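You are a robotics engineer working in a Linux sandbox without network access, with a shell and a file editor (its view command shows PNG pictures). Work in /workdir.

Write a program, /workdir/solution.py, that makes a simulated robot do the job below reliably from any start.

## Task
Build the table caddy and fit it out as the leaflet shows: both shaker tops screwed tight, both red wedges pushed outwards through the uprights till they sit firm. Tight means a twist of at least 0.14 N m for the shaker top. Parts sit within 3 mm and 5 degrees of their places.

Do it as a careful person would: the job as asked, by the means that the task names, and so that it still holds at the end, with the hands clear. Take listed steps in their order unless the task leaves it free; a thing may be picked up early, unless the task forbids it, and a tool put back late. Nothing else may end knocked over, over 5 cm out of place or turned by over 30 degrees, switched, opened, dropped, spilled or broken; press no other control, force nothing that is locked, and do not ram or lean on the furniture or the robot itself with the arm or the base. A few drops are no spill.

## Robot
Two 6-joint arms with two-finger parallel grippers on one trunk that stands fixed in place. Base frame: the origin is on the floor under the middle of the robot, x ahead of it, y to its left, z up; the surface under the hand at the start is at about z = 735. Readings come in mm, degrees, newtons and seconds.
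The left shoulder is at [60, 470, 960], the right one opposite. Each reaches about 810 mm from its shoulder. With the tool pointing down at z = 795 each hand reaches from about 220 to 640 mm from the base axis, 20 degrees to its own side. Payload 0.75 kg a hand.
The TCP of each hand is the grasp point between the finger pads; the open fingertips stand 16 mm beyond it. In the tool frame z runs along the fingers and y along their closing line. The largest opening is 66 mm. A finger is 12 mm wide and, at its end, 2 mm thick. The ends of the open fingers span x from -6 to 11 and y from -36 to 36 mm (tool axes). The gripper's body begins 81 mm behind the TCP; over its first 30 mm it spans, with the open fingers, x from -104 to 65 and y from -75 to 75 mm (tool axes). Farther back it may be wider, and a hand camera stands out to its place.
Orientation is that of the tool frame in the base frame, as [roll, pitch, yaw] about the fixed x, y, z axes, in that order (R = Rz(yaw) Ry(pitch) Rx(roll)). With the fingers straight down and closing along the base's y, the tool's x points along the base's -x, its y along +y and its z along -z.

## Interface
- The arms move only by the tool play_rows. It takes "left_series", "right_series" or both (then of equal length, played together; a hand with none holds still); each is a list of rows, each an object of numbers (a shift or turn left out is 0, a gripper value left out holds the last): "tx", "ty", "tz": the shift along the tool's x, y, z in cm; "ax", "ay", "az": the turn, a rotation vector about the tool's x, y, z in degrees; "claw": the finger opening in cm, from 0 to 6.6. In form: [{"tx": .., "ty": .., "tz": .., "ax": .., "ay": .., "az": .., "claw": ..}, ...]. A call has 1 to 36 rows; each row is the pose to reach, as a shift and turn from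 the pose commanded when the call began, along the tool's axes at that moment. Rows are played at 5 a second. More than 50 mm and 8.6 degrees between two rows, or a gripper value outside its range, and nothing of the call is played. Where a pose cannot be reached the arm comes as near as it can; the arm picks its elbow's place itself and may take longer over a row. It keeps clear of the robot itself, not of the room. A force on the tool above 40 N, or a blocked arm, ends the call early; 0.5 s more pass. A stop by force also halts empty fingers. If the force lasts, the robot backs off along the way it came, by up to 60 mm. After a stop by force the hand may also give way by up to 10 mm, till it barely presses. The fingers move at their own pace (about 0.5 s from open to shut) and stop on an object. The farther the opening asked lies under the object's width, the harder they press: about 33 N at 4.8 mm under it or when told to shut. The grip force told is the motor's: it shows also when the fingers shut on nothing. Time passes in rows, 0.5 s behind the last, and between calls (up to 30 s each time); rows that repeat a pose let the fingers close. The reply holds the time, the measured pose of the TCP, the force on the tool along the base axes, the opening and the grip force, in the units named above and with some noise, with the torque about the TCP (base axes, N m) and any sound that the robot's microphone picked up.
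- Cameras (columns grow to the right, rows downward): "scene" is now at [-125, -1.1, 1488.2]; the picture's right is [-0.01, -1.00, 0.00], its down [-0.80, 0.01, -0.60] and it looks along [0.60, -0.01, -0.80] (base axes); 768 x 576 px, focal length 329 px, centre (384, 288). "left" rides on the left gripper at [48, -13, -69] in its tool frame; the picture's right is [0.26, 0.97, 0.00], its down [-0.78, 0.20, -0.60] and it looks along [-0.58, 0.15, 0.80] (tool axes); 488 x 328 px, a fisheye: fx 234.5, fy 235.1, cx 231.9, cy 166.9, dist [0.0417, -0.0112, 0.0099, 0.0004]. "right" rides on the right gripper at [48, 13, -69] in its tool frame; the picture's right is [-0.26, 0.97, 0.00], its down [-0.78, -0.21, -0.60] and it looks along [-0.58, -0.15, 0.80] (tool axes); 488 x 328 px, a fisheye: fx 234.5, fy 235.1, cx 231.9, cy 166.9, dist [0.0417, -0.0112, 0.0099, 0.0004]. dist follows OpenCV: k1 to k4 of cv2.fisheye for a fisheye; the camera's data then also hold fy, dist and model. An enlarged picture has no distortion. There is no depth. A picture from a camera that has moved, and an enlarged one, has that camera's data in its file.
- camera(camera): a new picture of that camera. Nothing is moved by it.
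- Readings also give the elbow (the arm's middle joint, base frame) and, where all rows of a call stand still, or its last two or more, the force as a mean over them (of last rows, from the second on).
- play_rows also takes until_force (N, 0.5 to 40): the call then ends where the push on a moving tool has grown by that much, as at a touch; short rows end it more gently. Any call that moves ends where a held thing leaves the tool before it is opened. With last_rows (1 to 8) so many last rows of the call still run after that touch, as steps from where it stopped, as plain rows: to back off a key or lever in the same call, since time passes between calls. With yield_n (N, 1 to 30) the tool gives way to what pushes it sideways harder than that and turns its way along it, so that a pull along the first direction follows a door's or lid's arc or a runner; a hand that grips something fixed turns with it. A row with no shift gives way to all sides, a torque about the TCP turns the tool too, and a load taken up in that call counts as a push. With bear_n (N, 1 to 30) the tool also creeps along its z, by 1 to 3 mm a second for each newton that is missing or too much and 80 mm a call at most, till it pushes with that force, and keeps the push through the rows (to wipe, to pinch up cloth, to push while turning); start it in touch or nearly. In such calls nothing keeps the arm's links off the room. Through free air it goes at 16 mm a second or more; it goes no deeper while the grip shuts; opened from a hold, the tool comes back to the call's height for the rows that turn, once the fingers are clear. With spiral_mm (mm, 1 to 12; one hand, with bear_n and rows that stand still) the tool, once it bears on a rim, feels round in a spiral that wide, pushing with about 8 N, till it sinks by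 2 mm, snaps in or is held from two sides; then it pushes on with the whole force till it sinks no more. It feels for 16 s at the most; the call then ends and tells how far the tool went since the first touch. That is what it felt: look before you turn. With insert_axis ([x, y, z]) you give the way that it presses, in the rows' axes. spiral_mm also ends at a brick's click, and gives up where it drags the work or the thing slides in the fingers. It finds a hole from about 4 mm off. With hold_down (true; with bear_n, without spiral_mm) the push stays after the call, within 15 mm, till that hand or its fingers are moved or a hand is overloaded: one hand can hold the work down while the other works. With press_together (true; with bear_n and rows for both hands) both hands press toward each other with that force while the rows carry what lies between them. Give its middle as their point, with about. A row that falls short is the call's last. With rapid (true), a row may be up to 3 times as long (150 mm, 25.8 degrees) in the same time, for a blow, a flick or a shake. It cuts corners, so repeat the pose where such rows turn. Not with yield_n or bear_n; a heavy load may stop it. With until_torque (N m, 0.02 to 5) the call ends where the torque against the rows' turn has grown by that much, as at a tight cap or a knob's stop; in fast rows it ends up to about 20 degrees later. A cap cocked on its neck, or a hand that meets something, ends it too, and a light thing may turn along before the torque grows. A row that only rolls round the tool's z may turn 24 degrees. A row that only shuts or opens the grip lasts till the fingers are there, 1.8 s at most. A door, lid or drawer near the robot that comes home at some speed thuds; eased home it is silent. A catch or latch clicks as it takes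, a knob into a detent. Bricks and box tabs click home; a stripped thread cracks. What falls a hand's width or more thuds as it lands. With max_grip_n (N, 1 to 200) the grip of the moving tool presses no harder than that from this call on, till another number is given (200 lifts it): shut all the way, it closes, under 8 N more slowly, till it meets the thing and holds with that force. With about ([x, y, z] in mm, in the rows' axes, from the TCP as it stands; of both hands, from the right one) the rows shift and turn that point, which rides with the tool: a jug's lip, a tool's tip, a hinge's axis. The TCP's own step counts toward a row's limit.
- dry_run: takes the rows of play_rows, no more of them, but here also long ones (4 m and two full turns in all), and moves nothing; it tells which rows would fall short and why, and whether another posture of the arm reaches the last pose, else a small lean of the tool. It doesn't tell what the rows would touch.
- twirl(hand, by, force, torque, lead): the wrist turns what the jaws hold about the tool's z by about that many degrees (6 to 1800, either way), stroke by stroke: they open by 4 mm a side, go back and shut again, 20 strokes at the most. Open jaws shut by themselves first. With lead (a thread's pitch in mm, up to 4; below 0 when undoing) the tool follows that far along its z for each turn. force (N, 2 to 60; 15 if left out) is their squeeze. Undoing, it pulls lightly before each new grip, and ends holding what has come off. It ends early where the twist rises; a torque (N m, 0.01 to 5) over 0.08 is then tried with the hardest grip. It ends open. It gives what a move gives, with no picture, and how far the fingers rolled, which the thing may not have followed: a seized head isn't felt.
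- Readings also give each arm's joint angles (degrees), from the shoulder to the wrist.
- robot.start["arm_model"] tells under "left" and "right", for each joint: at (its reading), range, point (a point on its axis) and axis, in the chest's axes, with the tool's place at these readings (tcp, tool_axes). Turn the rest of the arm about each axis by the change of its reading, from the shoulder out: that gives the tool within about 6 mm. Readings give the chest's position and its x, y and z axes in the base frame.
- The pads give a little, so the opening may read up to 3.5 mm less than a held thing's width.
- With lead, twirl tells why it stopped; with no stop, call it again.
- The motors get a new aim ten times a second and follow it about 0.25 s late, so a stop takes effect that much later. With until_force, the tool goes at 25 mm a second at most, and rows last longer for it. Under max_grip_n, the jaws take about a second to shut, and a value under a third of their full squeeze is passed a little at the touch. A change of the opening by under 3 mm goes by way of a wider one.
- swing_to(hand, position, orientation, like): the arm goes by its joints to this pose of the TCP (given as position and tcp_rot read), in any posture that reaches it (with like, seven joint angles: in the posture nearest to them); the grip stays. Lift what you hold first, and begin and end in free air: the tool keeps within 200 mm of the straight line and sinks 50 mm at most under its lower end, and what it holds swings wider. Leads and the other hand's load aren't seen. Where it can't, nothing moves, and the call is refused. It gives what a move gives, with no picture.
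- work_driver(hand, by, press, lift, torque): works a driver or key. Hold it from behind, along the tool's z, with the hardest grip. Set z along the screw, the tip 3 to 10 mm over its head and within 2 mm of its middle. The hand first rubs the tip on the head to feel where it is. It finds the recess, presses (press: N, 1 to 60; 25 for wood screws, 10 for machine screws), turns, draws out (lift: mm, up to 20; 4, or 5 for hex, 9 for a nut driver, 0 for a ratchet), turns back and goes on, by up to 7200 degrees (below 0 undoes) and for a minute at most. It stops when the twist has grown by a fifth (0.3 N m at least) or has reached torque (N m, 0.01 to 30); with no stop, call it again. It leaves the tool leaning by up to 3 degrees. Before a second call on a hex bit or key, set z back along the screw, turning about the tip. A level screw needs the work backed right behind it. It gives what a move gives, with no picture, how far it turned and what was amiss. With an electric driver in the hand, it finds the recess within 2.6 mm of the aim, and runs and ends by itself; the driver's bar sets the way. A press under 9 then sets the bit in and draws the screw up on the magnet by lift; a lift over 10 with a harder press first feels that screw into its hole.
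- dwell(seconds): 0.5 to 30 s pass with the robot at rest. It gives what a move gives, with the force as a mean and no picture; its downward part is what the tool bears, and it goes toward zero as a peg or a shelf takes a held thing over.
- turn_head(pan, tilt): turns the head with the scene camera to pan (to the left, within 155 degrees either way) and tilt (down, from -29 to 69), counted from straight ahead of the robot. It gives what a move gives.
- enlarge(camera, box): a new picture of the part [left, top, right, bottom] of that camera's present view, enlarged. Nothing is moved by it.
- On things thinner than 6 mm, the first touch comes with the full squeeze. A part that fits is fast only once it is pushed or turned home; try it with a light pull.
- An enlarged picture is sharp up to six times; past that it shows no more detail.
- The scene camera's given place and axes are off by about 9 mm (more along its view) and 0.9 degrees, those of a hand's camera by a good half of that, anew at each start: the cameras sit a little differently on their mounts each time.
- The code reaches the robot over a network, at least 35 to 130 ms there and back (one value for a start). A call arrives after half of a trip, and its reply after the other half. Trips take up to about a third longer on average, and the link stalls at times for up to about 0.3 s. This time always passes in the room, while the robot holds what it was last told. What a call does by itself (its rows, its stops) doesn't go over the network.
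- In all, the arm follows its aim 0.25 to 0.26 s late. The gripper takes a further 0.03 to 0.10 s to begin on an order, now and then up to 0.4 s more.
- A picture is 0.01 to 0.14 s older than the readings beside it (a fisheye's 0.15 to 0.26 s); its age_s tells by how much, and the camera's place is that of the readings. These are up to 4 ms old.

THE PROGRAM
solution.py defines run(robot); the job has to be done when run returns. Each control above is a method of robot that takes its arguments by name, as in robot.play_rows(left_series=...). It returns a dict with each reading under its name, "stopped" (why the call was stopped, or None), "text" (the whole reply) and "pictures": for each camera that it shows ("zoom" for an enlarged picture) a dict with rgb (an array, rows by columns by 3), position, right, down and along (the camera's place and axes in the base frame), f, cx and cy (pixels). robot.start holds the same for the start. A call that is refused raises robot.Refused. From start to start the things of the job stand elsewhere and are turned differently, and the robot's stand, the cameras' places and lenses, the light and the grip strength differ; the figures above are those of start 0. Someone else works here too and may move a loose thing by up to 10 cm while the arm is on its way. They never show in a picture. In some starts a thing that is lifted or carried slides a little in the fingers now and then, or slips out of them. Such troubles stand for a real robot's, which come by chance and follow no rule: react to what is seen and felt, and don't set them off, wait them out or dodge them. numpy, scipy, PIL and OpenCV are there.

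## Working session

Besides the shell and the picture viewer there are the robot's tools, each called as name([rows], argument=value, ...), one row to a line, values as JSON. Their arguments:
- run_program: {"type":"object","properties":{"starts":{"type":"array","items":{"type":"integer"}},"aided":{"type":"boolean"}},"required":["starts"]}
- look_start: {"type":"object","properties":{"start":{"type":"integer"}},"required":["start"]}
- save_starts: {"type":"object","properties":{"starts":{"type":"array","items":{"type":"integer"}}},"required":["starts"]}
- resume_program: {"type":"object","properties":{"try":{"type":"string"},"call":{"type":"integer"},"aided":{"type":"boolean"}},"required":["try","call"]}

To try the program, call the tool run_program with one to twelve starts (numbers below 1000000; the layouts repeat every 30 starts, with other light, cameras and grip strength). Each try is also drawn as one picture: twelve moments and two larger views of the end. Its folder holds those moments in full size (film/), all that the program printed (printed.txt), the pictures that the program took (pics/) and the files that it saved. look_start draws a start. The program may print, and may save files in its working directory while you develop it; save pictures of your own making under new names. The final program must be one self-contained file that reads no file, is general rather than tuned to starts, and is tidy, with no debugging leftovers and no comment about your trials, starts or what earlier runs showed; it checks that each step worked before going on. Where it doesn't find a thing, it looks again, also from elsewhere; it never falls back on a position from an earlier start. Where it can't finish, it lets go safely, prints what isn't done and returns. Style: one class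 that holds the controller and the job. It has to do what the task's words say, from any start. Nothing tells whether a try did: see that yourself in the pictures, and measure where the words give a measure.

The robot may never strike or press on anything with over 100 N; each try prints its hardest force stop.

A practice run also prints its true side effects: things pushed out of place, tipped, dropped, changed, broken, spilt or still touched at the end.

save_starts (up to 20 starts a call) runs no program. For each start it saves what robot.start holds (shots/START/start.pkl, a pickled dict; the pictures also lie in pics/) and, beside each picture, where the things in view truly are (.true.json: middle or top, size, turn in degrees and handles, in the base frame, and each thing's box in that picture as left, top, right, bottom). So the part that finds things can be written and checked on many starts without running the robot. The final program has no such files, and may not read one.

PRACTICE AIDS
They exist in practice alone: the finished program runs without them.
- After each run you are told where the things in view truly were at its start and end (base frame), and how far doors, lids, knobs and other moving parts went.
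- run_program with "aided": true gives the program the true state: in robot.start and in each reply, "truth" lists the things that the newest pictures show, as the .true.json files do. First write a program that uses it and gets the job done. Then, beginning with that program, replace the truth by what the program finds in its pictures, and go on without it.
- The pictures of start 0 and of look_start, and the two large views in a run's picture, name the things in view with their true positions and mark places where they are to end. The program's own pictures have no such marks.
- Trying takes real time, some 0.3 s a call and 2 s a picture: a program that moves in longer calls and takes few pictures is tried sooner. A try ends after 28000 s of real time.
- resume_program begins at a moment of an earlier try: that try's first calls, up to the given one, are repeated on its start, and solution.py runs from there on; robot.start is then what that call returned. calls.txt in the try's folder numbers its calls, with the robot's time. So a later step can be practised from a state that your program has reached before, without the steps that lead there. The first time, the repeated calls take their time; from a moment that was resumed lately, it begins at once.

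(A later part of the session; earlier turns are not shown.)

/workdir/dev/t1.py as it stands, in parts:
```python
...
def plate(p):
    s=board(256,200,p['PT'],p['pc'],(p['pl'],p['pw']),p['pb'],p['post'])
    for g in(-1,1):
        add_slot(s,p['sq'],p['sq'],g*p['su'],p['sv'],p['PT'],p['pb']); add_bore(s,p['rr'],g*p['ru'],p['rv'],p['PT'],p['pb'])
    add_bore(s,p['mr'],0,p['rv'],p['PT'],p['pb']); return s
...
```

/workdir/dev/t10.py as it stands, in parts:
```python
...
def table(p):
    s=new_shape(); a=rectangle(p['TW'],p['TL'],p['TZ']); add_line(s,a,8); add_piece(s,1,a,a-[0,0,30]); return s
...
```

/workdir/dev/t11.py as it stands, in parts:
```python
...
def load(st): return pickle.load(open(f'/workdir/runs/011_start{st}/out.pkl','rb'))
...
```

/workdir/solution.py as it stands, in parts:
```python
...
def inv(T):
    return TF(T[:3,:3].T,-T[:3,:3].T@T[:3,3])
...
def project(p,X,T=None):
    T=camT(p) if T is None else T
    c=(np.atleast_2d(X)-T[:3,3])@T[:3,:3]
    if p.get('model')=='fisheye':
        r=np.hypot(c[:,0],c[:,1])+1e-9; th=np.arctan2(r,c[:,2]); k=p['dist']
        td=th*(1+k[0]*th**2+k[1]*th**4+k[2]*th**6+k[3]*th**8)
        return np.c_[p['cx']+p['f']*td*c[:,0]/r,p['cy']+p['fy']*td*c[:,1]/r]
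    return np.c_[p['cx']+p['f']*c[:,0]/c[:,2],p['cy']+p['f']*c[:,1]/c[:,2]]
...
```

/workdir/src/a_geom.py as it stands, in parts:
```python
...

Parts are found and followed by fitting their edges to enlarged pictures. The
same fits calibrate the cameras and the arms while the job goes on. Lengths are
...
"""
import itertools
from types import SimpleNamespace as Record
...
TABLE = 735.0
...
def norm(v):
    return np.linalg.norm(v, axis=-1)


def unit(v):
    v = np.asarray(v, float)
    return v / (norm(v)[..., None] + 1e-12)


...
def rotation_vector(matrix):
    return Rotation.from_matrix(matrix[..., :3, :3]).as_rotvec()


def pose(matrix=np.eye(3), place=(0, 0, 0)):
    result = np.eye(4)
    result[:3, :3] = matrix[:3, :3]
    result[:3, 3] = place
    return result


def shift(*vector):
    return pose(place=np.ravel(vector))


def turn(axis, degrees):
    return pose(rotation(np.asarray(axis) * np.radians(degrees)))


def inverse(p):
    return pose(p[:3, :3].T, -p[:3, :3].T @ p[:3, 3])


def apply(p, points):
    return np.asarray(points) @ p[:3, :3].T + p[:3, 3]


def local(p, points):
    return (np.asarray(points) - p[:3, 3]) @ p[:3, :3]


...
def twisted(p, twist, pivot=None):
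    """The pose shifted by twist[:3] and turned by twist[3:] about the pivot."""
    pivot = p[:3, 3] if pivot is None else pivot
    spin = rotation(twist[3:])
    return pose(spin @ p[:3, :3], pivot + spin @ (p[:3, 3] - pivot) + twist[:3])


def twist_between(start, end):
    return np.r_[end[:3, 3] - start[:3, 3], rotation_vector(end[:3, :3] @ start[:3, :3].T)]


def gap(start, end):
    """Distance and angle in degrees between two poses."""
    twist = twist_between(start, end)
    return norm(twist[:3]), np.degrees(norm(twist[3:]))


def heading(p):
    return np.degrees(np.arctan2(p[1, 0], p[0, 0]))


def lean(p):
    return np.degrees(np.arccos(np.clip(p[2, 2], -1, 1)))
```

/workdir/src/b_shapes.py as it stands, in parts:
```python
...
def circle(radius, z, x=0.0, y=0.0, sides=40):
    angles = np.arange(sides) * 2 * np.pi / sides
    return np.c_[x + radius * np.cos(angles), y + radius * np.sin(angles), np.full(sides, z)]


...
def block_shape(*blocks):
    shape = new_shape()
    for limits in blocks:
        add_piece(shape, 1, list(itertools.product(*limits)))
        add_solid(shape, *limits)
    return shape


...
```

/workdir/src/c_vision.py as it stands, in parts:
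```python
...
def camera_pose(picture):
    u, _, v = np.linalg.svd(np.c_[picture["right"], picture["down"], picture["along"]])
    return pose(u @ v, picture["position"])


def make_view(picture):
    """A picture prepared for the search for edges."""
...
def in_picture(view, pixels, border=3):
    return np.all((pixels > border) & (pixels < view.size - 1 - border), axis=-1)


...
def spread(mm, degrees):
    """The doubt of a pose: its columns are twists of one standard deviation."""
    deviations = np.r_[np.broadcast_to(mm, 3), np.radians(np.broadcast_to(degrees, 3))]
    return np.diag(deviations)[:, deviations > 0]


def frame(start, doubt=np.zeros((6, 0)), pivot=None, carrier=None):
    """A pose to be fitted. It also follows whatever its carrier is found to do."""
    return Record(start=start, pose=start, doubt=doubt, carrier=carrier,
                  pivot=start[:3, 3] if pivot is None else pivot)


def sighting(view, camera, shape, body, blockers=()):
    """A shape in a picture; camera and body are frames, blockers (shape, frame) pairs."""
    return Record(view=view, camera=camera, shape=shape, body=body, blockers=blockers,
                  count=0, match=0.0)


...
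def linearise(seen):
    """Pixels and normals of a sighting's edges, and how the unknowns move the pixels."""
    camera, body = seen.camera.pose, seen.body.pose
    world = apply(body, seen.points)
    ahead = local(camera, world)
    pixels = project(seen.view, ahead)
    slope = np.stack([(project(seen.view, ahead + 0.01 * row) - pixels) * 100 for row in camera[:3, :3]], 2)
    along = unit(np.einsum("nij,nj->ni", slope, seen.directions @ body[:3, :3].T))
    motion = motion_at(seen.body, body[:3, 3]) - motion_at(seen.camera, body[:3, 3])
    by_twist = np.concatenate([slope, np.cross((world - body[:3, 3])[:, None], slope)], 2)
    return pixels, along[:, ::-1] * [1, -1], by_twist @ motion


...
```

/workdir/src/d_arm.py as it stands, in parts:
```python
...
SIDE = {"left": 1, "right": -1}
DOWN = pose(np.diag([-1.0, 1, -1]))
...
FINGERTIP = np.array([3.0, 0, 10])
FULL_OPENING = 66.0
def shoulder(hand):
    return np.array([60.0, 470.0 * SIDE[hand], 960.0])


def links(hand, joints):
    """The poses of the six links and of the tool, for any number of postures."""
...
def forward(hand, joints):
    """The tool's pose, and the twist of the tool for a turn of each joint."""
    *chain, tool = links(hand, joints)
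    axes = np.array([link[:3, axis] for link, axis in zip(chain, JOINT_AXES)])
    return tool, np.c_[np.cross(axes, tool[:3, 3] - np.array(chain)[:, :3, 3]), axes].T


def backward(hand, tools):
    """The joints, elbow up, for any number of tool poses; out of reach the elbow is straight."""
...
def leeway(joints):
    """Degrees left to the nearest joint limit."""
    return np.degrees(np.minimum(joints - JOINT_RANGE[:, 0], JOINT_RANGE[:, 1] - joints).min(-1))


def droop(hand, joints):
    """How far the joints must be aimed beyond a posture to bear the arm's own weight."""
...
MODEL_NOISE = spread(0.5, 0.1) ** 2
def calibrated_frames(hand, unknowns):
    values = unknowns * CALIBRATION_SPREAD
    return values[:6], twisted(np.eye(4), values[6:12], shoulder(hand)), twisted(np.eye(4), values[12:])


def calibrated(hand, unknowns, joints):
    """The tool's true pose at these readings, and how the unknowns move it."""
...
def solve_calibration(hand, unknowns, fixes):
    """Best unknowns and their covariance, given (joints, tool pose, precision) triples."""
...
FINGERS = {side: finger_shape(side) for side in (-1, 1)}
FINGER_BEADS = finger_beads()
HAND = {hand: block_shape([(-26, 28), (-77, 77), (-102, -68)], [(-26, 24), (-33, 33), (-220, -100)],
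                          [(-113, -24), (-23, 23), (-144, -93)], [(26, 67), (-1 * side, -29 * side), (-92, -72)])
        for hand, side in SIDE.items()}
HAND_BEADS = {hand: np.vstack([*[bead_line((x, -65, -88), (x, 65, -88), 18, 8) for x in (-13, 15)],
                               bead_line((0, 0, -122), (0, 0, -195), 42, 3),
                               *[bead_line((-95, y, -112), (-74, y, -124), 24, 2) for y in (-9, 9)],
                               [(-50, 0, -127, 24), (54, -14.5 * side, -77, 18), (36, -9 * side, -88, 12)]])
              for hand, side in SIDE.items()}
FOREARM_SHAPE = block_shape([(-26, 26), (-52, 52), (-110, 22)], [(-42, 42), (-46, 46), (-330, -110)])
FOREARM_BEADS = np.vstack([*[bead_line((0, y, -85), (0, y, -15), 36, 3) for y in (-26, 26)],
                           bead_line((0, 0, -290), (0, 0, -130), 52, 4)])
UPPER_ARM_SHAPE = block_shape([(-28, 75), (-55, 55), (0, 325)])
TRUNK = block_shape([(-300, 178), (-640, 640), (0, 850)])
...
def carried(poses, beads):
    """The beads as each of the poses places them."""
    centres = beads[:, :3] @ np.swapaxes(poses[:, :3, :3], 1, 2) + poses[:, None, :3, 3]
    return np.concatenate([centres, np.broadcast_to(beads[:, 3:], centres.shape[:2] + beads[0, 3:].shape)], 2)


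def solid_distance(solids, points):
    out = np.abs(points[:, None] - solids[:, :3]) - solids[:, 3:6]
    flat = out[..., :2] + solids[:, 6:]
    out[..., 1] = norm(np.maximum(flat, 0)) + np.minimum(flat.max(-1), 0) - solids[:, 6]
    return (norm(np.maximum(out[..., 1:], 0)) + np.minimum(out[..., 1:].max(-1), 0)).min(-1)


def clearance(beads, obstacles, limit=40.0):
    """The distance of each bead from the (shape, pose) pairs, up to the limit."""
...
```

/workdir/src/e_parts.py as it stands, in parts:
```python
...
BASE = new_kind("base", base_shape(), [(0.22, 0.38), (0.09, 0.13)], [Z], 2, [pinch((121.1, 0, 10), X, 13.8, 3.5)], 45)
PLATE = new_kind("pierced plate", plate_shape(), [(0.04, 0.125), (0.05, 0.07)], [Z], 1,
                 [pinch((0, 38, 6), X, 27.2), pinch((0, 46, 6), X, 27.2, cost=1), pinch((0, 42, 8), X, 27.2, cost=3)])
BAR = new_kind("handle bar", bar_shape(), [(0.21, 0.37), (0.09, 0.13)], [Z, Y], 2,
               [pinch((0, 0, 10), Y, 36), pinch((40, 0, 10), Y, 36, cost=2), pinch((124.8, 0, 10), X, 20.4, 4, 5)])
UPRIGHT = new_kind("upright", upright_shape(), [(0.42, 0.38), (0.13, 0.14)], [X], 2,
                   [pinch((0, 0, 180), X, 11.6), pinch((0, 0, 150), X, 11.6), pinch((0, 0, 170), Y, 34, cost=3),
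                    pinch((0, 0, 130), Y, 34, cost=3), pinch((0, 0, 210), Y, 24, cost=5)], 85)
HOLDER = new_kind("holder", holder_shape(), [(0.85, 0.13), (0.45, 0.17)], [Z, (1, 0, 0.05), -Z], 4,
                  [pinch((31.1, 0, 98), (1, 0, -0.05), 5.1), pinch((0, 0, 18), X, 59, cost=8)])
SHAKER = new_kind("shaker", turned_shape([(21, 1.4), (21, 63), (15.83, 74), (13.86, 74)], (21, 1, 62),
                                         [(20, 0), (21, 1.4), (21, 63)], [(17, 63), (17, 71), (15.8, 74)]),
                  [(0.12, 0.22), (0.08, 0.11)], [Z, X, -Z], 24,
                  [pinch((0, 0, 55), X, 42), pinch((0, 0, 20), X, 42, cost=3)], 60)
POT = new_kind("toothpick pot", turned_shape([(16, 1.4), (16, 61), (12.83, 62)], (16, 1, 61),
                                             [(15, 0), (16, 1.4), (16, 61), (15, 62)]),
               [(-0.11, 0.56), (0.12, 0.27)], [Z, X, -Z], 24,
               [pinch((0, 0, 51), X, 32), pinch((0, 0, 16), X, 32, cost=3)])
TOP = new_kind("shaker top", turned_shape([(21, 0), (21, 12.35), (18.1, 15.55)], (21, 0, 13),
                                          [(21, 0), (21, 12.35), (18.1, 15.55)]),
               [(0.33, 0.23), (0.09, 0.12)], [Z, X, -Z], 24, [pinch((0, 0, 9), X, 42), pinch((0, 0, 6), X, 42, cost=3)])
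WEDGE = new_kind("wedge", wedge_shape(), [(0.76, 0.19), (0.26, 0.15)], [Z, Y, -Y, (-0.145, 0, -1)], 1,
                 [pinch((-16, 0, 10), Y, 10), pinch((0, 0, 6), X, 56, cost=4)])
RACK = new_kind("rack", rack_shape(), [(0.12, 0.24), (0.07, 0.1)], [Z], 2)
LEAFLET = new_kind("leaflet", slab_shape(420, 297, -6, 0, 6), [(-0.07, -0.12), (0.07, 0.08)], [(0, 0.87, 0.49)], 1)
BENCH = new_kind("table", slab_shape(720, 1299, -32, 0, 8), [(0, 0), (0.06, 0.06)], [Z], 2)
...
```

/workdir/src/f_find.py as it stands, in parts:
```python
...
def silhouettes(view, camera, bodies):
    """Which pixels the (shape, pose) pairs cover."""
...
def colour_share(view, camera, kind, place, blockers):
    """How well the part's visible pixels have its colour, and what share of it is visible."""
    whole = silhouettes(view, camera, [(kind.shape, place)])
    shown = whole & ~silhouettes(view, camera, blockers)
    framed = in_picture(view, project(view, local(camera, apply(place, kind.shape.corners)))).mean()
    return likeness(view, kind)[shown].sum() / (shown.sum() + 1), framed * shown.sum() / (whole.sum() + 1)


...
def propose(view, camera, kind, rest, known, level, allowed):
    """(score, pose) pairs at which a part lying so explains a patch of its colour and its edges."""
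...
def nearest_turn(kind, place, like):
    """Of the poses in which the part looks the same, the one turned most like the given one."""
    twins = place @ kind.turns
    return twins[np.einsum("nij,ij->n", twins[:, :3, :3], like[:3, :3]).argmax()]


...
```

```bash
cd /workdir; cat > src/g_control.py <<'E'
# ---------------------------------------------------------------- the job

FRICTION = np.radians([0.17, 0.78, 0.48, 0.17, 0.2, 0.15])
LEVERS = np.array([550, 550, 380, 200, 200, 60])
FIXED = np.zeros((6, 0))
IN_HAND = spread([2.5, 0.7, 2.5], [1.5, 3.5, 1.5])


def new_arm(hand):
    """push holds by how much each joint must be aimed past its goal, going down and going up."""
    return Record(hand=hand, joints=None, width=FULL_OPENING, command=None, load=None, grip=None,
                  push=np.array([-FRICTION, FRICTION]), way=np.zeros(6, int),
                  unknowns=np.zeros(18), covariance=np.eye(18), fixes=[], trim=np.eye(4), mount=None)


def new_thing(kind, place):
    return Record(kind=kind, pose=place, seat=None)


def lying_doubt(thing, mm):
    degrees = 0 if thing.kind.symmetry > 4 and lean(thing.pose) < 20 else np.degrees(0.6 * mm / thing.kind.shape.radius)
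    return spread([mm, mm, 0.2], [0.1, 0.1, degrees])


def centre_of(thing):
    return apply(thing.pose, thing.kind.shape.centre)


class Caddy:
    """The controller and the job. A step that goes wrong raises RuntimeError and is tried again."""

    def __init__(self, robot):
        self.robot = robot
        self.arms = {hand: new_arm(hand) for hand in SIDE}
        self.things, self.fixtures, self.reserved = [], [(TRUNK, np.eye(4))], []
        self.table = new_thing(BENCH, shift(560, 0, TABLE))
        self.scene, self.lenses, self.grey = None, {}, {}
        self.random = np.random.default_rng(0)

    # ------------------------------------------------------------ moving

    def note(self, reply):
        """Takes over the readings; the finely read position sharpens the joint angles."""
        self.reply = reply
        for hand, arm in self.arms.items():
            side = SIDE[hand]
            joints = np.radians(np.delete(reply[f"{hand}_joint angles"], 2)) * [-side, 1, 1, -side, 1, -side]
            read = pose(Rotation.from_euler("xyz", reply[f"{hand}_tcp_rot"], degrees=True).as_matrix(),
                        reply[f"{hand}_position"])
            tool, slope = forward(hand, joints)
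            weighted = slope.T * np.repeat([1e2, 1e6], 3)
            arm.joints = joints + np.linalg.solve(weighted @ slope + 1e6 * np.eye(6),
                                                  weighted @ twist_between(tool, read))
            arm.width = reply[f"{hand}_gripper_width"]
            if arm.load is not None:
                arm.load.pose = self.tool(arm) @ arm.grip

    def tool(self, arm, joints=None):
        zeros, foot, flange = calibrated_frames(arm.hand, arm.unknowns)
        return foot @ links(arm.hand, (arm.joints if joints is None else joints) + zeros)[-1] @ flange @ arm.trim

    def solve(self, arm, tools):
        zeros, foot, flange = calibrated_frames(arm.hand, arm.unknowns)
        return backward(arm.hand, inverse(foot) @ tools @ inverse(flange @ arm.trim)) - zeros

    def swing(self, arm, joints):
        """Goes to a posture by an absolute command, from which later rows can be counted."""
        arm.command = forward(arm.hand, joints + droop(arm.hand, joints))[0]
        side = SIDE[arm.hand]
        self.note(self.robot.swing_to(
            hand=arm.hand, position=arm.command[:3, 3].tolist(),
            orientation=Rotation.from_matrix(arm.command[:3, :3]).as_euler("xyz", degrees=True).tolist(),
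            like=np.insert(np.degrees(joints) * [-side, 1, 1, -side, 1, -side], 2, 0).tolist()))

    def play(self, arm, commands, opening=None, **options):
        """Plays the commanded poses, one to a row."""
        for first in range(0, len(commands), 36):
            steps = inverse(arm.command) @ np.array(commands[first:first + 36])
            rows = [dict(zip(("tx", "ty", "tz", "ax", "ay", "az"),
                             [*(step[:3, 3] / 10).tolist(), *np.degrees(rotation_vector(step)).tolist()]))
                    for step in steps]
            if opening is not None:
                rows[0]["claw"] = float(np.clip(opening / 10, 0, 6.6))
            self.note(self.robot.play_rows(**{f"{arm.hand}_series": rows}, **options))
            arm.command = None if self.reply["stopped"] else arm.command @ steps[-1]
            if self.reply["stopped"]:
                raise RuntimeError(f"the {arm.hand} arm stopped: {self.reply['stopped']}")

    def drive(self, arm, path, opening=None, free=True):
        """Follows postures, aiming past each for weight and friction. Free moves teach how far."""
        if arm.command is None:
            self.swing(arm, arm.joints)
        start = last = arm.joints
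        every, commands = np.arange(6), []
        for joints in path:
            moving = np.abs(joints - last) * LEVERS > 0.2
            arm.way, last = np.where(moving, joints > last, arm.way), np.where(moving, joints, last)
            commands.append(forward(arm.hand, joints + droop(arm.hand, joints) + arm.push[arm.way, every])[0])
        self.play(arm, commands + commands[-1:], opening)
        if free:
            miss = np.clip(path[-1] - arm.joints, -0.03, 0.03)
            far = np.abs(path[-1] - start) > 0.05
            arm.push[arm.way, every] += 0.8 * miss
            band = np.clip((arm.push[1] - arm.push[0]) / 2, 0.6 * FRICTION, 1.4 * FRICTION)
            band = np.where(far, (band + FRICTION) / 2, band)
            arm.push[1 - arm.way, every] = arm.push[arm.way, every] + 2 * band * (1 - 2 * arm.way)

    def paced(self, arm, path, stride):
        """Picks rows from a dense path, easing in and out, at most about stride mm apart."""
        tools = self.tool(arm, path)
        steps = np.max([norm(np.diff(tools[:, :3, 3], axis=0)) / stride,
                        norm(rotation_vector(np.linalg.inv(tools[:-1]) @ tools[1:])) / np.radians(6),
                        np.abs(np.diff(path, axis=0)).max(1) / np.radians(8)], axis=0)
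        done = np.r_[0, np.cumsum(steps + 1e-9)]
        count = int(done[-1]) + 4 if done[-1] > 1 else 2
        speeds = np.minimum(np.minimum(np.arange(1, count + 1), np.arange(count, 0, -1)), 4)
        marks = np.cumsum(speeds) / speeds.sum() * done[-1]
        return np.array([np.interp(marks, done, column) for column in path.T]).T

    def line(self, arm, goal):
        start = self.tool(arm)
        twist = twist_between(start, goal)
        path = self.solve(arm, np.array([twisted(start, share * twist) for share in np.linspace(0, 1, 16)]))
        if leeway(path).min() < min(-6, leeway(arm.joints) - 1) or np.abs(np.diff(path, axis=0)).max() > 0.4:
            raise RuntimeError(f"a straight move is out of the {arm.hand} arm's reach")
        return path

    def glide(self, arm, goal, stride=14, opening=None, free=True):
        self.drive(arm, self.paced(arm, self.line(arm, goal), stride), opening, free)

    def settle(self, arm, goal, point=FINGERTIP, within=0.6, stride=14, opening=None):
        """Glides to the goal and corrects until the given point of the tool is there."""
        self.glide(arm, goal, stride, opening)
        for _ in range(4):
            miss = apply(goal, point) - apply(self.tool(arm), point)
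            if norm(miss * [1, 1, 0.6]) < within:
                break
            self.glide(arm, goal)

    def set_opening(self, arm, opening):
        if arm.command is None:
            self.swing(arm, arm.joints)
        self.play(arm, [arm.command] * 3, opening)

    # ------------------------------------------------------------ keeping clear

    def arm_bodies(self, arm):
        zeros, foot, _ = calibrated_frames(arm.hand, arm.unknowns)
        chain, tool = links(arm.hand, arm.joints + zeros), self.tool(arm)
        return ([(FINGERS[side], tool @ shift(0, side * arm.width / 2, 0)) for side in FINGERS]
                + [(HAND[arm.hand], tool), (FOREARM_SHAPE, foot @ chain[3]), (UPPER_ARM_SHAPE, foot @ chain[1])])

    def bodies(self, *but):
        return self.fixtures + [(thing.kind.shape, thing.pose) for thing in self.things
                                if not any(thing is other for other in but)]

    def obstacles(self, arm, *but):
        other, = [other for other in self.arms.values() if other is not arm]
        return (self.bodies(arm.load, *but) + [(BENCH.shape, self.table.pose), (JAWS, self.tool(other))]
                + self.arm_bodies(other)[2:])

    def arm_beads(self, arm, joints, width):
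        """Beads of the fingers and of the rest of the arm, for each posture."""
        zeros, foot, _ = calibrated_frames(arm.hand, arm.unknowns)
        fingers, hand = gripper_beads(arm.hand, self.tool(arm, joints), width)
        forearm = carried(foot @ links(arm.hand, joints + zeros)[3], FOREARM_BEADS)
        return fingers, np.concatenate([hand, forearm], 1)

    def room(self, arm, joints, width, *but):
        beads = list(self.arm_beads(arm, joints, width))
        if arm.load is not None:
            beads.append(carried(self.tool(arm, joints) @ arm.grip, arm.load.kind.beads))
        return clearance(np.concatenate(beads, 1), self.obstacles(arm, *but), 50).min(1)

    def route(self, arm, goal, width, margin):
        """A dense path to the goal posture, over raised postures where the direct way isn't free."""
        between = self.tool(arm, np.linspace(arm.joints, goal, 5))
        inward = unit((shoulder(arm.hand) - between[:, :3, 3]) * [1, 1, 0])
        raised = self.solve(arm, np.array([shift(up * Z + back * way) @ tool for tool, way in zip(between, inward)
                                           for up in (0, 40, 90, 160, 250) for back in (0, 60, 150)]))
        nodes = np.vstack([arm.joints, goal, raised[leeway(raised) > 0]])
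        room = self.room(arm, nodes, width)
        nodes = nodes[(room > margin) | (np.arange(len(nodes)) < 2)]
        places = self.tool(arm, nodes)[:, :3, 3]
        lengths = norm(places[:, None] - places) + 60 * np.abs(nodes[:, None] - nodes).max(2)
        queue, paths = [(0.0, 0.0, 0, 0)], {}
        while queue and 1 not in paths:
            _, cost, before, node = heapq.heappop(queue)
            if node in paths:
                continue
            leg = np.linspace(nodes[before], nodes[node], int(lengths[before, node] / 12) + 2)
            from_ends = norm(self.tool(arm, leg)[:, None, :3, 3] - places[:2])
            if np.all(self.room(arm, leg, width) > np.minimum(margin, (room[:2] - 2 + 0.2 * from_ends).min(1))):
                paths[node] = np.vstack([paths[before], leg]) if paths else leg
                for after, length in enumerate(lengths[node] + cost + 20):
                    heapq.heappush(queue, (length + lengths[after, 1], length, node, after))
        if 1 not in paths:
            raise RuntimeError(f"the {arm.hand} arm finds no free way")
        return paths[1]

    def travel(self, arm, goal, opening=None, margin=22):
        path = self.route(arm, self.solve(arm, goal), max(arm.width, opening or 0), margin)
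        self.drive(arm, self.paced(arm, path, 24 if arm.load is not None else 36), opening)

    def park(self, *arms):
        for arm in arms:
            goal = shift(300, 700 * SIDE[arm.hand], 1080) @ DOWN
            if gap(self.tool(arm), goal)[0] > 60:
                self.travel(arm, goal)

    # ------------------------------------------------------------ seeing

    def eye(self, camera):
        return self.scene if camera == "scene" else self.tool(self.arms[camera]) @ self.arms[camera].mount

    def photograph(self, camera, point, radius):
        """An enlarged view of what lies within the radius round the point."""
        lens, ahead = self.lenses[camera], local(self.eye(camera), point)
        if camera == "scene":
            size = np.clip(2 * radius * lens.focal[1] / ahead[2], 96, lens.size[1]) * np.array([4 / 3, 1])
        else:
            size = np.clip(2 * np.arctan(radius / norm(ahead)) * lens.focal[1], 110, 320) * np.ones(2)
        middle = np.clip(project(lens, ahead), size / 2, lens.size - size / 2)
        reply = self.robot.enlarge(camera=camera, box=np.r_[middle - size / 2, middle + size / 2].tolist())
        view = make_view(reply["pictures"]["zoom"])
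        view.camera, view.tint = camera, view.tint - self.grey.get(camera, 0)
        return view

    def tool_doubt(self, arm):
        slope = calibrated(arm.hand, arm.unknowns, arm.joints)[1]
        return np.linalg.cholesky(slope @ arm.covariance @ slope.T + MODEL_NOISE)

    def measure(self, views, doubts, arm=None, wide=True):
        """Fits the things of the (thing, doubt) pairs, and the arm's tool, to the views.

        Nothing is changed. For each thing the result holds its pose, the number of its edge
        points in sight and the share of them that was found.
        """
        tools = {hand: frame(self.tool(other), self.tool_doubt(other) if other is arm else FIXED)
                 for hand, other in self.arms.items()}
        limbs = {hand: [(shape, frame(place, carrier=tools[hand])) for shape, place in self.arm_bodies(other)]
                 for hand, other in self.arms.items()}
        carriers = {id(other.load): tools[hand] for hand, other in self.arms.items()}
        wanted, frames, base = {id(thing): doubt for thing, doubt in doubts}, {}, None
        for thing in sorted(self.things + [thing for thing, _ in doubts], key=lambda thing: thing.kind is not BASE):
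            if id(thing) not in frames:
                carrier = carriers.get(id(thing), base if thing.seat is not None else None)
                pivot = apply(carrier.start, FINGERTIP) if id(thing) in carriers else None
                frames[id(thing)] = thing.kind.shape, frame(thing.pose, wanted.get(id(thing), FIXED), pivot, carrier)
                base = frames[id(thing)][1] if thing.kind is BASE else base
        blockers = [(shape, frame(place)) for shape, place in self.fixtures]
        blockers += list(frames.values()) + sum(limbs.values(), [])
        sightings = []
        for view in views:
            camera = frame(self.eye(view.camera), carrier=tools.get(view.camera))
            shown = [frames[key] for key in wanted] + (limbs[arm.hand][:2] if arm and view.camera == "scene" else [])
            sightings += [sighting(view, camera, shape, body, blockers) for shape, body in shown]
        result = fit(sightings, wide)
        result.sightings, result.tool, result.things = sightings, arm and tools[arm.hand], []
        for thing, _ in doubts:
            body = frames[id(thing)][1]
            own = [seen for seen in sightings if seen.body is body]
            count = sum(seen.count for seen in own)
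            result.things.append(Record(thing=thing, pose=body.pose, count=count,
                                        match=sum(seen.match * seen.count for seen in own) / (count + 1e-9)))
        return result

    def accept(self, result, arm=None):
        """Takes over a measurement, and lets it improve the arm's calibration."""
        for seen in result.things:
            seen.thing.pose = seen.pose
        if arm is not None:
            tool, whiten = result.tool, np.linalg.inv(result.tool.doubt)
            gained = whiten.T @ (np.linalg.inv(result.covariance[tool.columns, tool.columns]) - np.eye(6)) @ whiten
            arm.fixes.append((arm.joints, tool.pose, np.linalg.solve(np.eye(6) + gained @ MODEL_NOISE, gained)))
            arm.unknowns, arm.covariance = solve_calibration(arm.hand, arm.unknowns, arm.fixes)
            arm.trim = inverse(calibrated(arm.hand, arm.unknowns, arm.joints)[0]) @ tool.pose
            if arm.load is not None:
                arm.grip = inverse(tool.pose) @ arm.load.pose

    def all_of(self, kind):
        return [thing for thing in self.things if thing.kind is kind]

    def on_table(self, points, margin=0.0):
        return np.all(np.abs(local(self.table.pose, points)[..., :2]) < BENCH.shape.solids[0, 3:5] - margin, axis=-1)

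    def set_grey(self, camera, pairs):
        """Takes the table's colour in these (view, eye) pairs as that camera's neutral."""
        grid = np.array(list(itertools.product(range(330, 700, 12), range(-520, 520, 12), [TABLE])))
        tints = []
        for view, eye in pairs:
            pixels = project(view, local(eye, grid))
            u, v = pixels[in_picture(view, pixels)].astype(int).T
            bare = ~silhouettes(view, eye, self.bodies())[v, u] & (view.lab[v, u, 0] > 30)
            tints.append(view.tint[v, u][bare])
        tints = np.vstack(tints)
        grey = np.median(tints, axis=0)
        for _ in range(3):
            grey = np.median(tints[np.argsort(norm(tints - grey))[:len(tints) // 2]], axis=0)
        self.grey[camera] = grey
        for view, _ in pairs:
            view.tint = view.tint - grey

    def overview(self):
        return [self.photograph("scene", [470, y, 770], 250) for y in (380, 0, -400)]

    def screens(self, *but):
        return self.bodies(*but) + [body for arm in self.arms.values() for body in self.arm_bodies(arm)]

    def detect(self, kind, views, rests=None, levels=(0,)):
        """Adds the likeliest part of that kind that the views show and a closer look confirms."""
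        candidates, screens = [], self.screens()
        for view in views:
            eye = self.eye(view.camera)
            known = cv2.dilate(silhouettes(view, eye, screens).astype(np.uint8), np.ones((3, 3))) > 0
            for rest, level in itertools.product(rests or kind.rests, levels):
                candidates += [(score, place, view.camera) for score, place in propose(
                    view, eye, kind, rest, known, TABLE + level, lambda points: self.on_table(points, -20))[:3]]
        tried = []
        for score, place, camera in sorted(candidates, key=lambda candidate: -candidate[0]):
            middle = apply(place, kind.shape.centre)
            if score < 0.62 or len(tried) > 2 or any(norm(middle - other) < 0.5 * kind.shape.radius for other in tried):
                continue
            tried.append(middle)
            view = self.photograph(camera, middle, kind.shape.radius + 12)
            rivals = [other for rival, other, _ in candidates if rival > score - 0.2
                      and norm(apply(other, kind.shape.centre) - middle) < 0.5 * kind.shape.radius]
            best = max((self.measure([view], [(thing, lying_doubt(thing, 3))]).things[0]
                        for thing in (new_thing(kind, other) for other in rivals)), key=lambda seen: seen.match)
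            colour = colour_share(view, self.eye(camera), kind, best.pose, screens)[0]
            if best.match > 0.72 and best.count > 25 and colour > 0.4:
                self.things.append(new_thing(kind, best.pose))
                return self.things[-1]
        return None

    def level_scene(self, views):
        """Corrects the scene camera's height and tilt, so that all that was found lies on the table."""
        views = views + [self.photograph("scene", centre_of(thing), 140) for thing in self.things
                         if thing.kind.name in (RACK.name, BASE.name, PLATE.name)]
        for things, doubt in ((self.things, spread([0, 0, 8], [0.9, 0.9, 0])),
                              (self.things + [self.table], spread([0, 0, 1], [0.1, 0.1, 0]))):
            camera = frame(self.scene, doubt, np.array([500, 0, TABLE]))
            bodies = [(thing.kind.shape, frame(thing.pose, spread([5, 5, 0], [0, 0, 0.5]))) for thing in things]
            blockers = bodies + [(shape, frame(place)) for shape, place in self.screens(*self.things)]
            fit([sighting(view, camera, *body, blockers) for view in views for body in bodies], things is not self.things)
            self.scene = camera.pose
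            for thing, (_, body) in zip(things, bodies):
                thing.pose = body.pose

    def survey(self):
        """Clears the view and finds the table and what stands on it."""
        self.note(self.robot.start)
        for hand, arm in self.arms.items():
            picture = self.robot.camera(camera=hand)["pictures"][hand]
            self.lenses[hand] = make_view(picture)
            arm.mount = inverse(forward(hand, arm.joints)[0]) @ camera_pose(picture)
        for arm in self.arms.values():
            self.swing(arm, self.solve(arm, shift(300, 700 * SIDE[arm.hand], 1080) @ DOWN))
        self.robot.turn_head(pan=0, tilt=48)
        picture = self.robot.camera(camera="scene")["pictures"]["scene"]
        self.lenses["scene"], self.scene = make_view(picture), camera_pose(picture)
        views = self.overview()
        self.set_grey("scene", [(view, self.scene) for view in views])
        rack = self.detect(RACK, views)
        if rack is None:
            raise RuntimeError("the rack of the uprights is not in sight")
        rack.pose = nearest_turn(RACK, rack.pose, turn(Z, -90))
        self.table.pose = rack.pose @ turn(Z, 90) @ shift(40, 250, 0)
        self.things += [new_thing(UPRIGHT, rack.pose @ socket) for socket in RACK_SOCKETS]
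        for kind in (HOLDER, HOLDER, PLATE, BASE):
            self.detect(kind, views, kind.rests[:1], (16, 0) if kind is PLATE else (0,))
        self.level_scene(views)
        self.detect(LEAFLET, [self.photograph("scene", self.table.pose[:3, 3] + [200, 0, 120], 380)])
        for kind in (BAR, SHAKER, SHAKER, POT, TOP, TOP, WEDGE, WEDGE):
            self.detect(kind, views, kind.rests[:1])
        self.fixtures += [(BATTENS, plate.pose) for plate in self.all_of(PLATE) if plate.pose[2, 3] > TABLE + 8]

    def viewpoints(self, arm, point, distances, margin=45):
        """Free tool poses, turned in all sorts of ways, from which the hand's camera sees the point."""
        count = 1500
        angles = self.random.uniform([-np.pi, 0, -np.pi], [np.pi, 0.75, np.pi], (count, 3))
        tools = np.tile(np.eye(4), (count, 1, 1))
        tools[:, :3, :3] = Rotation.from_euler("ZYZ", angles).as_matrix() @ DOWN[:3, :3]
        ahead = apply(arm.mount, np.outer(self.random.uniform(*distances, count), unit([0, -0.33, 1])))
        tools[:, :3, 3] = point - np.einsum("nij,nj->ni", tools[:, :3, :3], ahead)
        eyes = (tools @ arm.mount)[:, :3, 3]
        tools = tools[(leeway(self.solve(arm, tools)) > 6) & (unit(eyes - point)[:, 2] > 0.6)]
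        return tools[self.room(arm, self.solve(arm, tools), FULL_OPENING) > margin]

    def calibrate_mount(self, arm):
        """Finds the hand camera's true place from its view of the fingers."""
        camera, sightings = frame(arm.mount, spread(3.8, 0.35)), []
        for opening in (14, 40, FULL_OPENING):
            self.set_opening(arm, opening)
            view = self.photograph(arm.hand, apply(self.eye(arm.hand), [0, 0, 100]), 100)
            fingers = [(FINGERS[side], frame(shift(0, side * arm.width / 2, 0))) for side in FINGERS]
            sightings += [sighting(view, camera, *finger, fingers) for finger in fingers]
        fits = []
        for trial in range(12):
            camera.start = twisted(arm.mount, camera.doubt @ self.random.standard_normal(6) * min(trial, 1))
            fits.append((fit(sightings).match, camera.pose))
            if fits[-1][0] > 0.85:
                break
        arm.mount = max(fits, key=lambda pair: pair[0])[1]

    def calibrate(self, arm):
        """Looks at the boards from the postures that tell most about the arm's errors."""
        marks = [thing for thing in self.things if thing.kind.name in (BASE.name, PLATE.name, RACK.name)]
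        tools = np.vstack([self.viewpoints(arm, centre_of(mark), (230, 400))[:150] for mark in marks])
        slopes = np.array([calibrated(arm.hand, arm.unknowns, joints)[1] for joints in self.solve(arm, tools)])
        unused = np.ones(len(tools), bool)
        for attempt in range(16):
            gain = np.linalg.slogdet(slopes @ arm.covariance @ slopes.swapaxes(1, 2) + MODEL_NOISE)[1]
            best = np.argmax(np.where(unused, gain, -np.inf))
            unused &= norm(tools[:, :3, 3] - tools[best, :3, 3]) > 40
            self.travel(arm, tools[best], margin=40)
            if attempt == 0:
                self.calibrate_mount(arm)
            view = self.photograph(arm.hand, apply(self.eye(arm.hand), [0, -30, 100]), 75)
            result = self.measure([view], [(thing, FIXED) for thing in self.things if thing.kind is not LEAFLET], arm)
            if result.match > 0.62 and result.count > 200:
                self.accept(result, arm)
                if arm.hand not in self.grey:
                    self.set_grey(arm.hand, [(view, self.eye(arm.hand))])
            if len(arm.fixes) == 7:
                return
        raise RuntimeError(f"the {arm.hand} arm could not be calibrated")

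E
python3 - <<'E'
s=open('src/a_geom.py').read().replace("import itertools","import heapq\nimport itertools"); open('src/a_geom.py','w').write(s)
s=open('src/d_arm.py').read()
s=s.replace("TRUNK =","JAWS = block_shape([(-26, 34), (-60, 60), (-70, 16)])\nTRUNK =")
s=s.replace("def solid_distance(",'''def gripper_beads(hand, tools, width):
    """Beads of both fingers and of the gripper's body, for each tool pose and opening."""
    slide = np.reshape(width, (-1, 1, 1)) / 2 * tools[:, None, :, 1]
    fingers = [carried(tools, FINGER_BEADS * [1, side, 1, 1]) + side * slide for side in FINGERS]
    return np.concatenate(fingers, 1), carried(tools, HAND_BEADS[hand])


def solid_distance(''')
open('src/d_arm.py','w').write(s)
s=open('src/e_parts.py').read()
s=s.replace("PARTS =","BATTENS = block_shape([(-128, 128), (-100, 100), (-16, -8)])\nRACK_SOCKETS = [shift(x, 0, 3) for x in (-40, 40)]\nPARTS =")
open('src/e_parts.py','w').write(s)
E
cat > dev/spy.py <<'E'

# ================================================================ development harness
import time, pickle, traceback, os
np.set_printoptions(precision=2,suppress=True,linewidth=200)
KN={'caddy base':BASE,'pierced plate':PLATE,'handle bar':BAR,'dark upright':UPRIGHT,'lacquered holder':HOLDER,'red wedge':WEDGE,'spice shaker':SHAKER,'shaker top':TOP,'toothpick pot':POT}
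ALLK={k.name:k for k in [*KN.values(),RACK,LEAFLET,BENCH]}
U6=np.array([1,1,1,57.3,57.3,57.3])
class Counted:
    def __init__(s,r): s.r=r; s.n=0; s.start=r.start; s.Refused=r.Refused; s.truth=None; s.t=0; s.wall=0
    def __getattr__(s,k):
        def f(**a):
            s.n+=1; t0=time.time(); r=getattr(s.r,k)(**a); s.wall+=time.time()-t0; s.t=r.get('t',s.t)
            if r.get('truth'): s.truth=r['truth']
            if r.get('stopped') or 'sound' in r['text'] or k=='twirl': print('  !!',s.n,k,r['stopped'],'|',' '.join(l for l in r['text'].split('\n') if not l.startswith(('left_','right_','chest','head','t:')))[:400])
            return r
        return f
class Spy(Caddy):
    verbose=False
    def __init__(s,robot):
        super().__init__(Counted(robot)); s.t0=time.time(); s.servo=[]; os.makedirs('dbg',exist_ok=True); s.states={}
    def log(s,*a): print('[%d %.0fs]'%(s.robot.n,s.robot.t),*a)
    def save(s):
        ix=lambda t:next((i for i,u in enumerate(s.things) if u is t),None)
        s.states[s.robot.n]=pickle.dumps(dict(things=[{**vars(t),'kind':t.kind.name} for t in s.things],arms={h:{**vars(a),'load':ix(a.load)} for h,a in s.arms.items()},
            lenses={k:dict(focal=v.focal,centre=v.centre,bend=v.bend,size=v.size) for k,v in s.lenses.items()},scene=s.scene,grey=s.grey,table=s.table.pose,fixtures=[p for _,p in s.fixtures[1:]]))
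    def restore(s,b):
        d=pickle.loads(b); s.things=[Record(**{**vars(new_thing(None,None)),**t,'kind':ALLK[t['kind']]}) for t in d['things']]
        for h,a in d['arms'].items(): s.arms[h]=Record(**{**vars(new_arm(h)),**a,'load':None if a['load'] is None else s.things[a['load']]})
        s.lenses={k:Record(**v) for k,v in d['lenses'].items()}; s.scene=d['scene']; s.grey=d['grey']; s.table.pose=d['table']; s.fixtures+=[(BATTENS,p) for p in d['fixtures']]
        if 'left_position' in s.robot.start: s.note(s.robot.start)
    def measure(s,views,doubts,arm=None,wide=True):
        t0=time.time(); r=super().measure(views,doubts,arm,wide)
        s.log('measure',[v.camera[0] for v in views],'m%.2f n%d s%.1f %.1fs'%(r.match,r.count,r.surprise,time.time()-t0),'tool %s'%(twist_between(r.tool.start,r.tool.pose)*U6).round(1) if arm else '',
              *['| %s m%.2f n%d %s'%(e.thing.kind.name,e.match,e.count,(twist_between(e.thing.pose,e.pose)*U6).round(1)) for e,(_,d) in zip(r.things,doubts) if d.shape[1] and e.count])
        ims=[]
        for v in views:
            im=v.rgb[:,:,::-1].copy()
            for g in r.sightings:
                if g.view is v and g.count:
                    for p,f in zip(project(v,local(g.camera.pose,apply(g.body.pose,g.points))),g.found): cv2.circle(im,(int(p[0]*16),int(p[1]*16)),12,(0,255,0) if f>0.5 else (255,0,255),-1,cv2.LINE_AA,4)
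            ims.append(np.pad(im,((0,576-len(im)),(0,0),(0,0))))
        cv2.imwrite('dbg/%04d.jpg'%s.robot.n,np.hstack(ims),[1,85])
        return r
    def detect(s,kind,*a,**k):
        t=super().detect(kind,*a,**k); s.log('detect',kind.name,t and (centre_of(t).round(1),round(heading(t.pose),1),round(lean(t.pose)))); return t
    def drive(s,arm,path,opening=None,free=True):
        q0=arm.joints; p0=arm.push.copy(); super().drive(arm,path,opening,free)
        e=twist_between(s.tool(arm,path[-1]),s.tool(arm))*U6
        s.servo.append(dict(n=s.robot.n,h=arm.hand,q0=q0,path=path,q=arm.joints,push=p0,way=arm.way.copy(),free=free,load=arm.load and arm.load.kind.name,F=s.reply[arm.hand+'_ft_force'],T=s.reply[arm.hand+'_ft_torque']))
        if s.verbose or not free: s.log('  drive',arm.hand[0],len(path),'' if free else 'contact','err',e.round(1),'dq',np.degrees(arm.joints-path[-1]),'F',s.reply[arm.hand+'_ft_force'],'T',s.reply[arm.hand+'_ft_torque'],'w',arm.width)
    def finish(s):
        s.log('wall %.0f robot %.0f'%(time.time()-s.t0,s.robot.wall)); pickle.dump(dict(servo=s.servo,states=s.states),open('log.pkl','wb')); print('\n'*3+' '*2500)
def traced(name):
    def f(s,*a,**k):
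        s.save()
        s.log('>>',name,*[getattr(x,'hand',None) or getattr(x,'name',None) or x.kind.name for x in a if isinstance(x,Record) and (hasattr(x,'hand') or hasattr(x,'name') or hasattr(x,'kind'))])
        return getattr(Caddy,name)(s,*a,**k)
    if hasattr(Caddy,name): setattr(Spy,name,f)
for _n in 'survey calibrate pick set_aside put_down drag_base install lower release recover screw slide_wedge drive_wedge inspect find'.split(): traced(_n)
def run(robot):
    s=Spy(robot)
    try:
        if 'STATE' in globals(): s.restore(STATE)
        main(s)
    except Exception: print(traceback.format_exc())
    s.save(); s.finish()
E
cat > build.py <<'E'
import sys,glob,pickle
# build.py final | build.py main_file [run_dir call]
src=''.join(open(f).read() for f in sorted(glob.glob('/workdir/src/[a-y]_*.py')))
if sys.argv[1]=='final': src+=open('/workdir/src/z_run.py').read()
else:
    src+=open('/workdir/dev/spy.py').read()+open(sys.argv[1]).read()
    if len(sys.argv)>2: src+='\nSTATE=%r\n'%pickle.load(open(f'/workdir/runs/{sys.argv[2]}/log.pkl','rb'))['states'][int(sys.argv[3])]
compile(src,'solution.py','exec'); open('/workdir/solution.py','w').write(src)
E
cat > dev/m1.py <<'E'
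def main(s):
    s.verbose=True
    s.survey()
    for arm in s.arms.values():
        m=arm.mount; s.calibrate(arm); s.log('mount',twist_between(m,arm.mount)*U6,'cal',arm.unknowns)
        for k in range(5):
            g=shift(s.random.uniform(300,420),SIDE[arm.hand]*s.random.uniform(60,400),900)@turn(Z,s.random.uniform(-60,60))@DOWN
            if leeway(s.solve(arm,shift(0,0,50)@g))<0 or s.room(arm,s.solve(arm,g[None]),66)[0]<15: continue
            s.travel(arm,shift(0,0,50)@g); s.log('settle'); s.settle(arm,shift(0,0,10)@g); s.log('settle'); s.settle(arm,shift(*s.random.normal(size=2),2)@g)
            a=s.tool(arm); s.note(s.robot.dwell(seconds=3)); s.log('creep',twist_between(a,s.tool(arm))*U6)
        s.park(arm)
E
python3 build.py dev/m1.py
```

```text
(no output)
```

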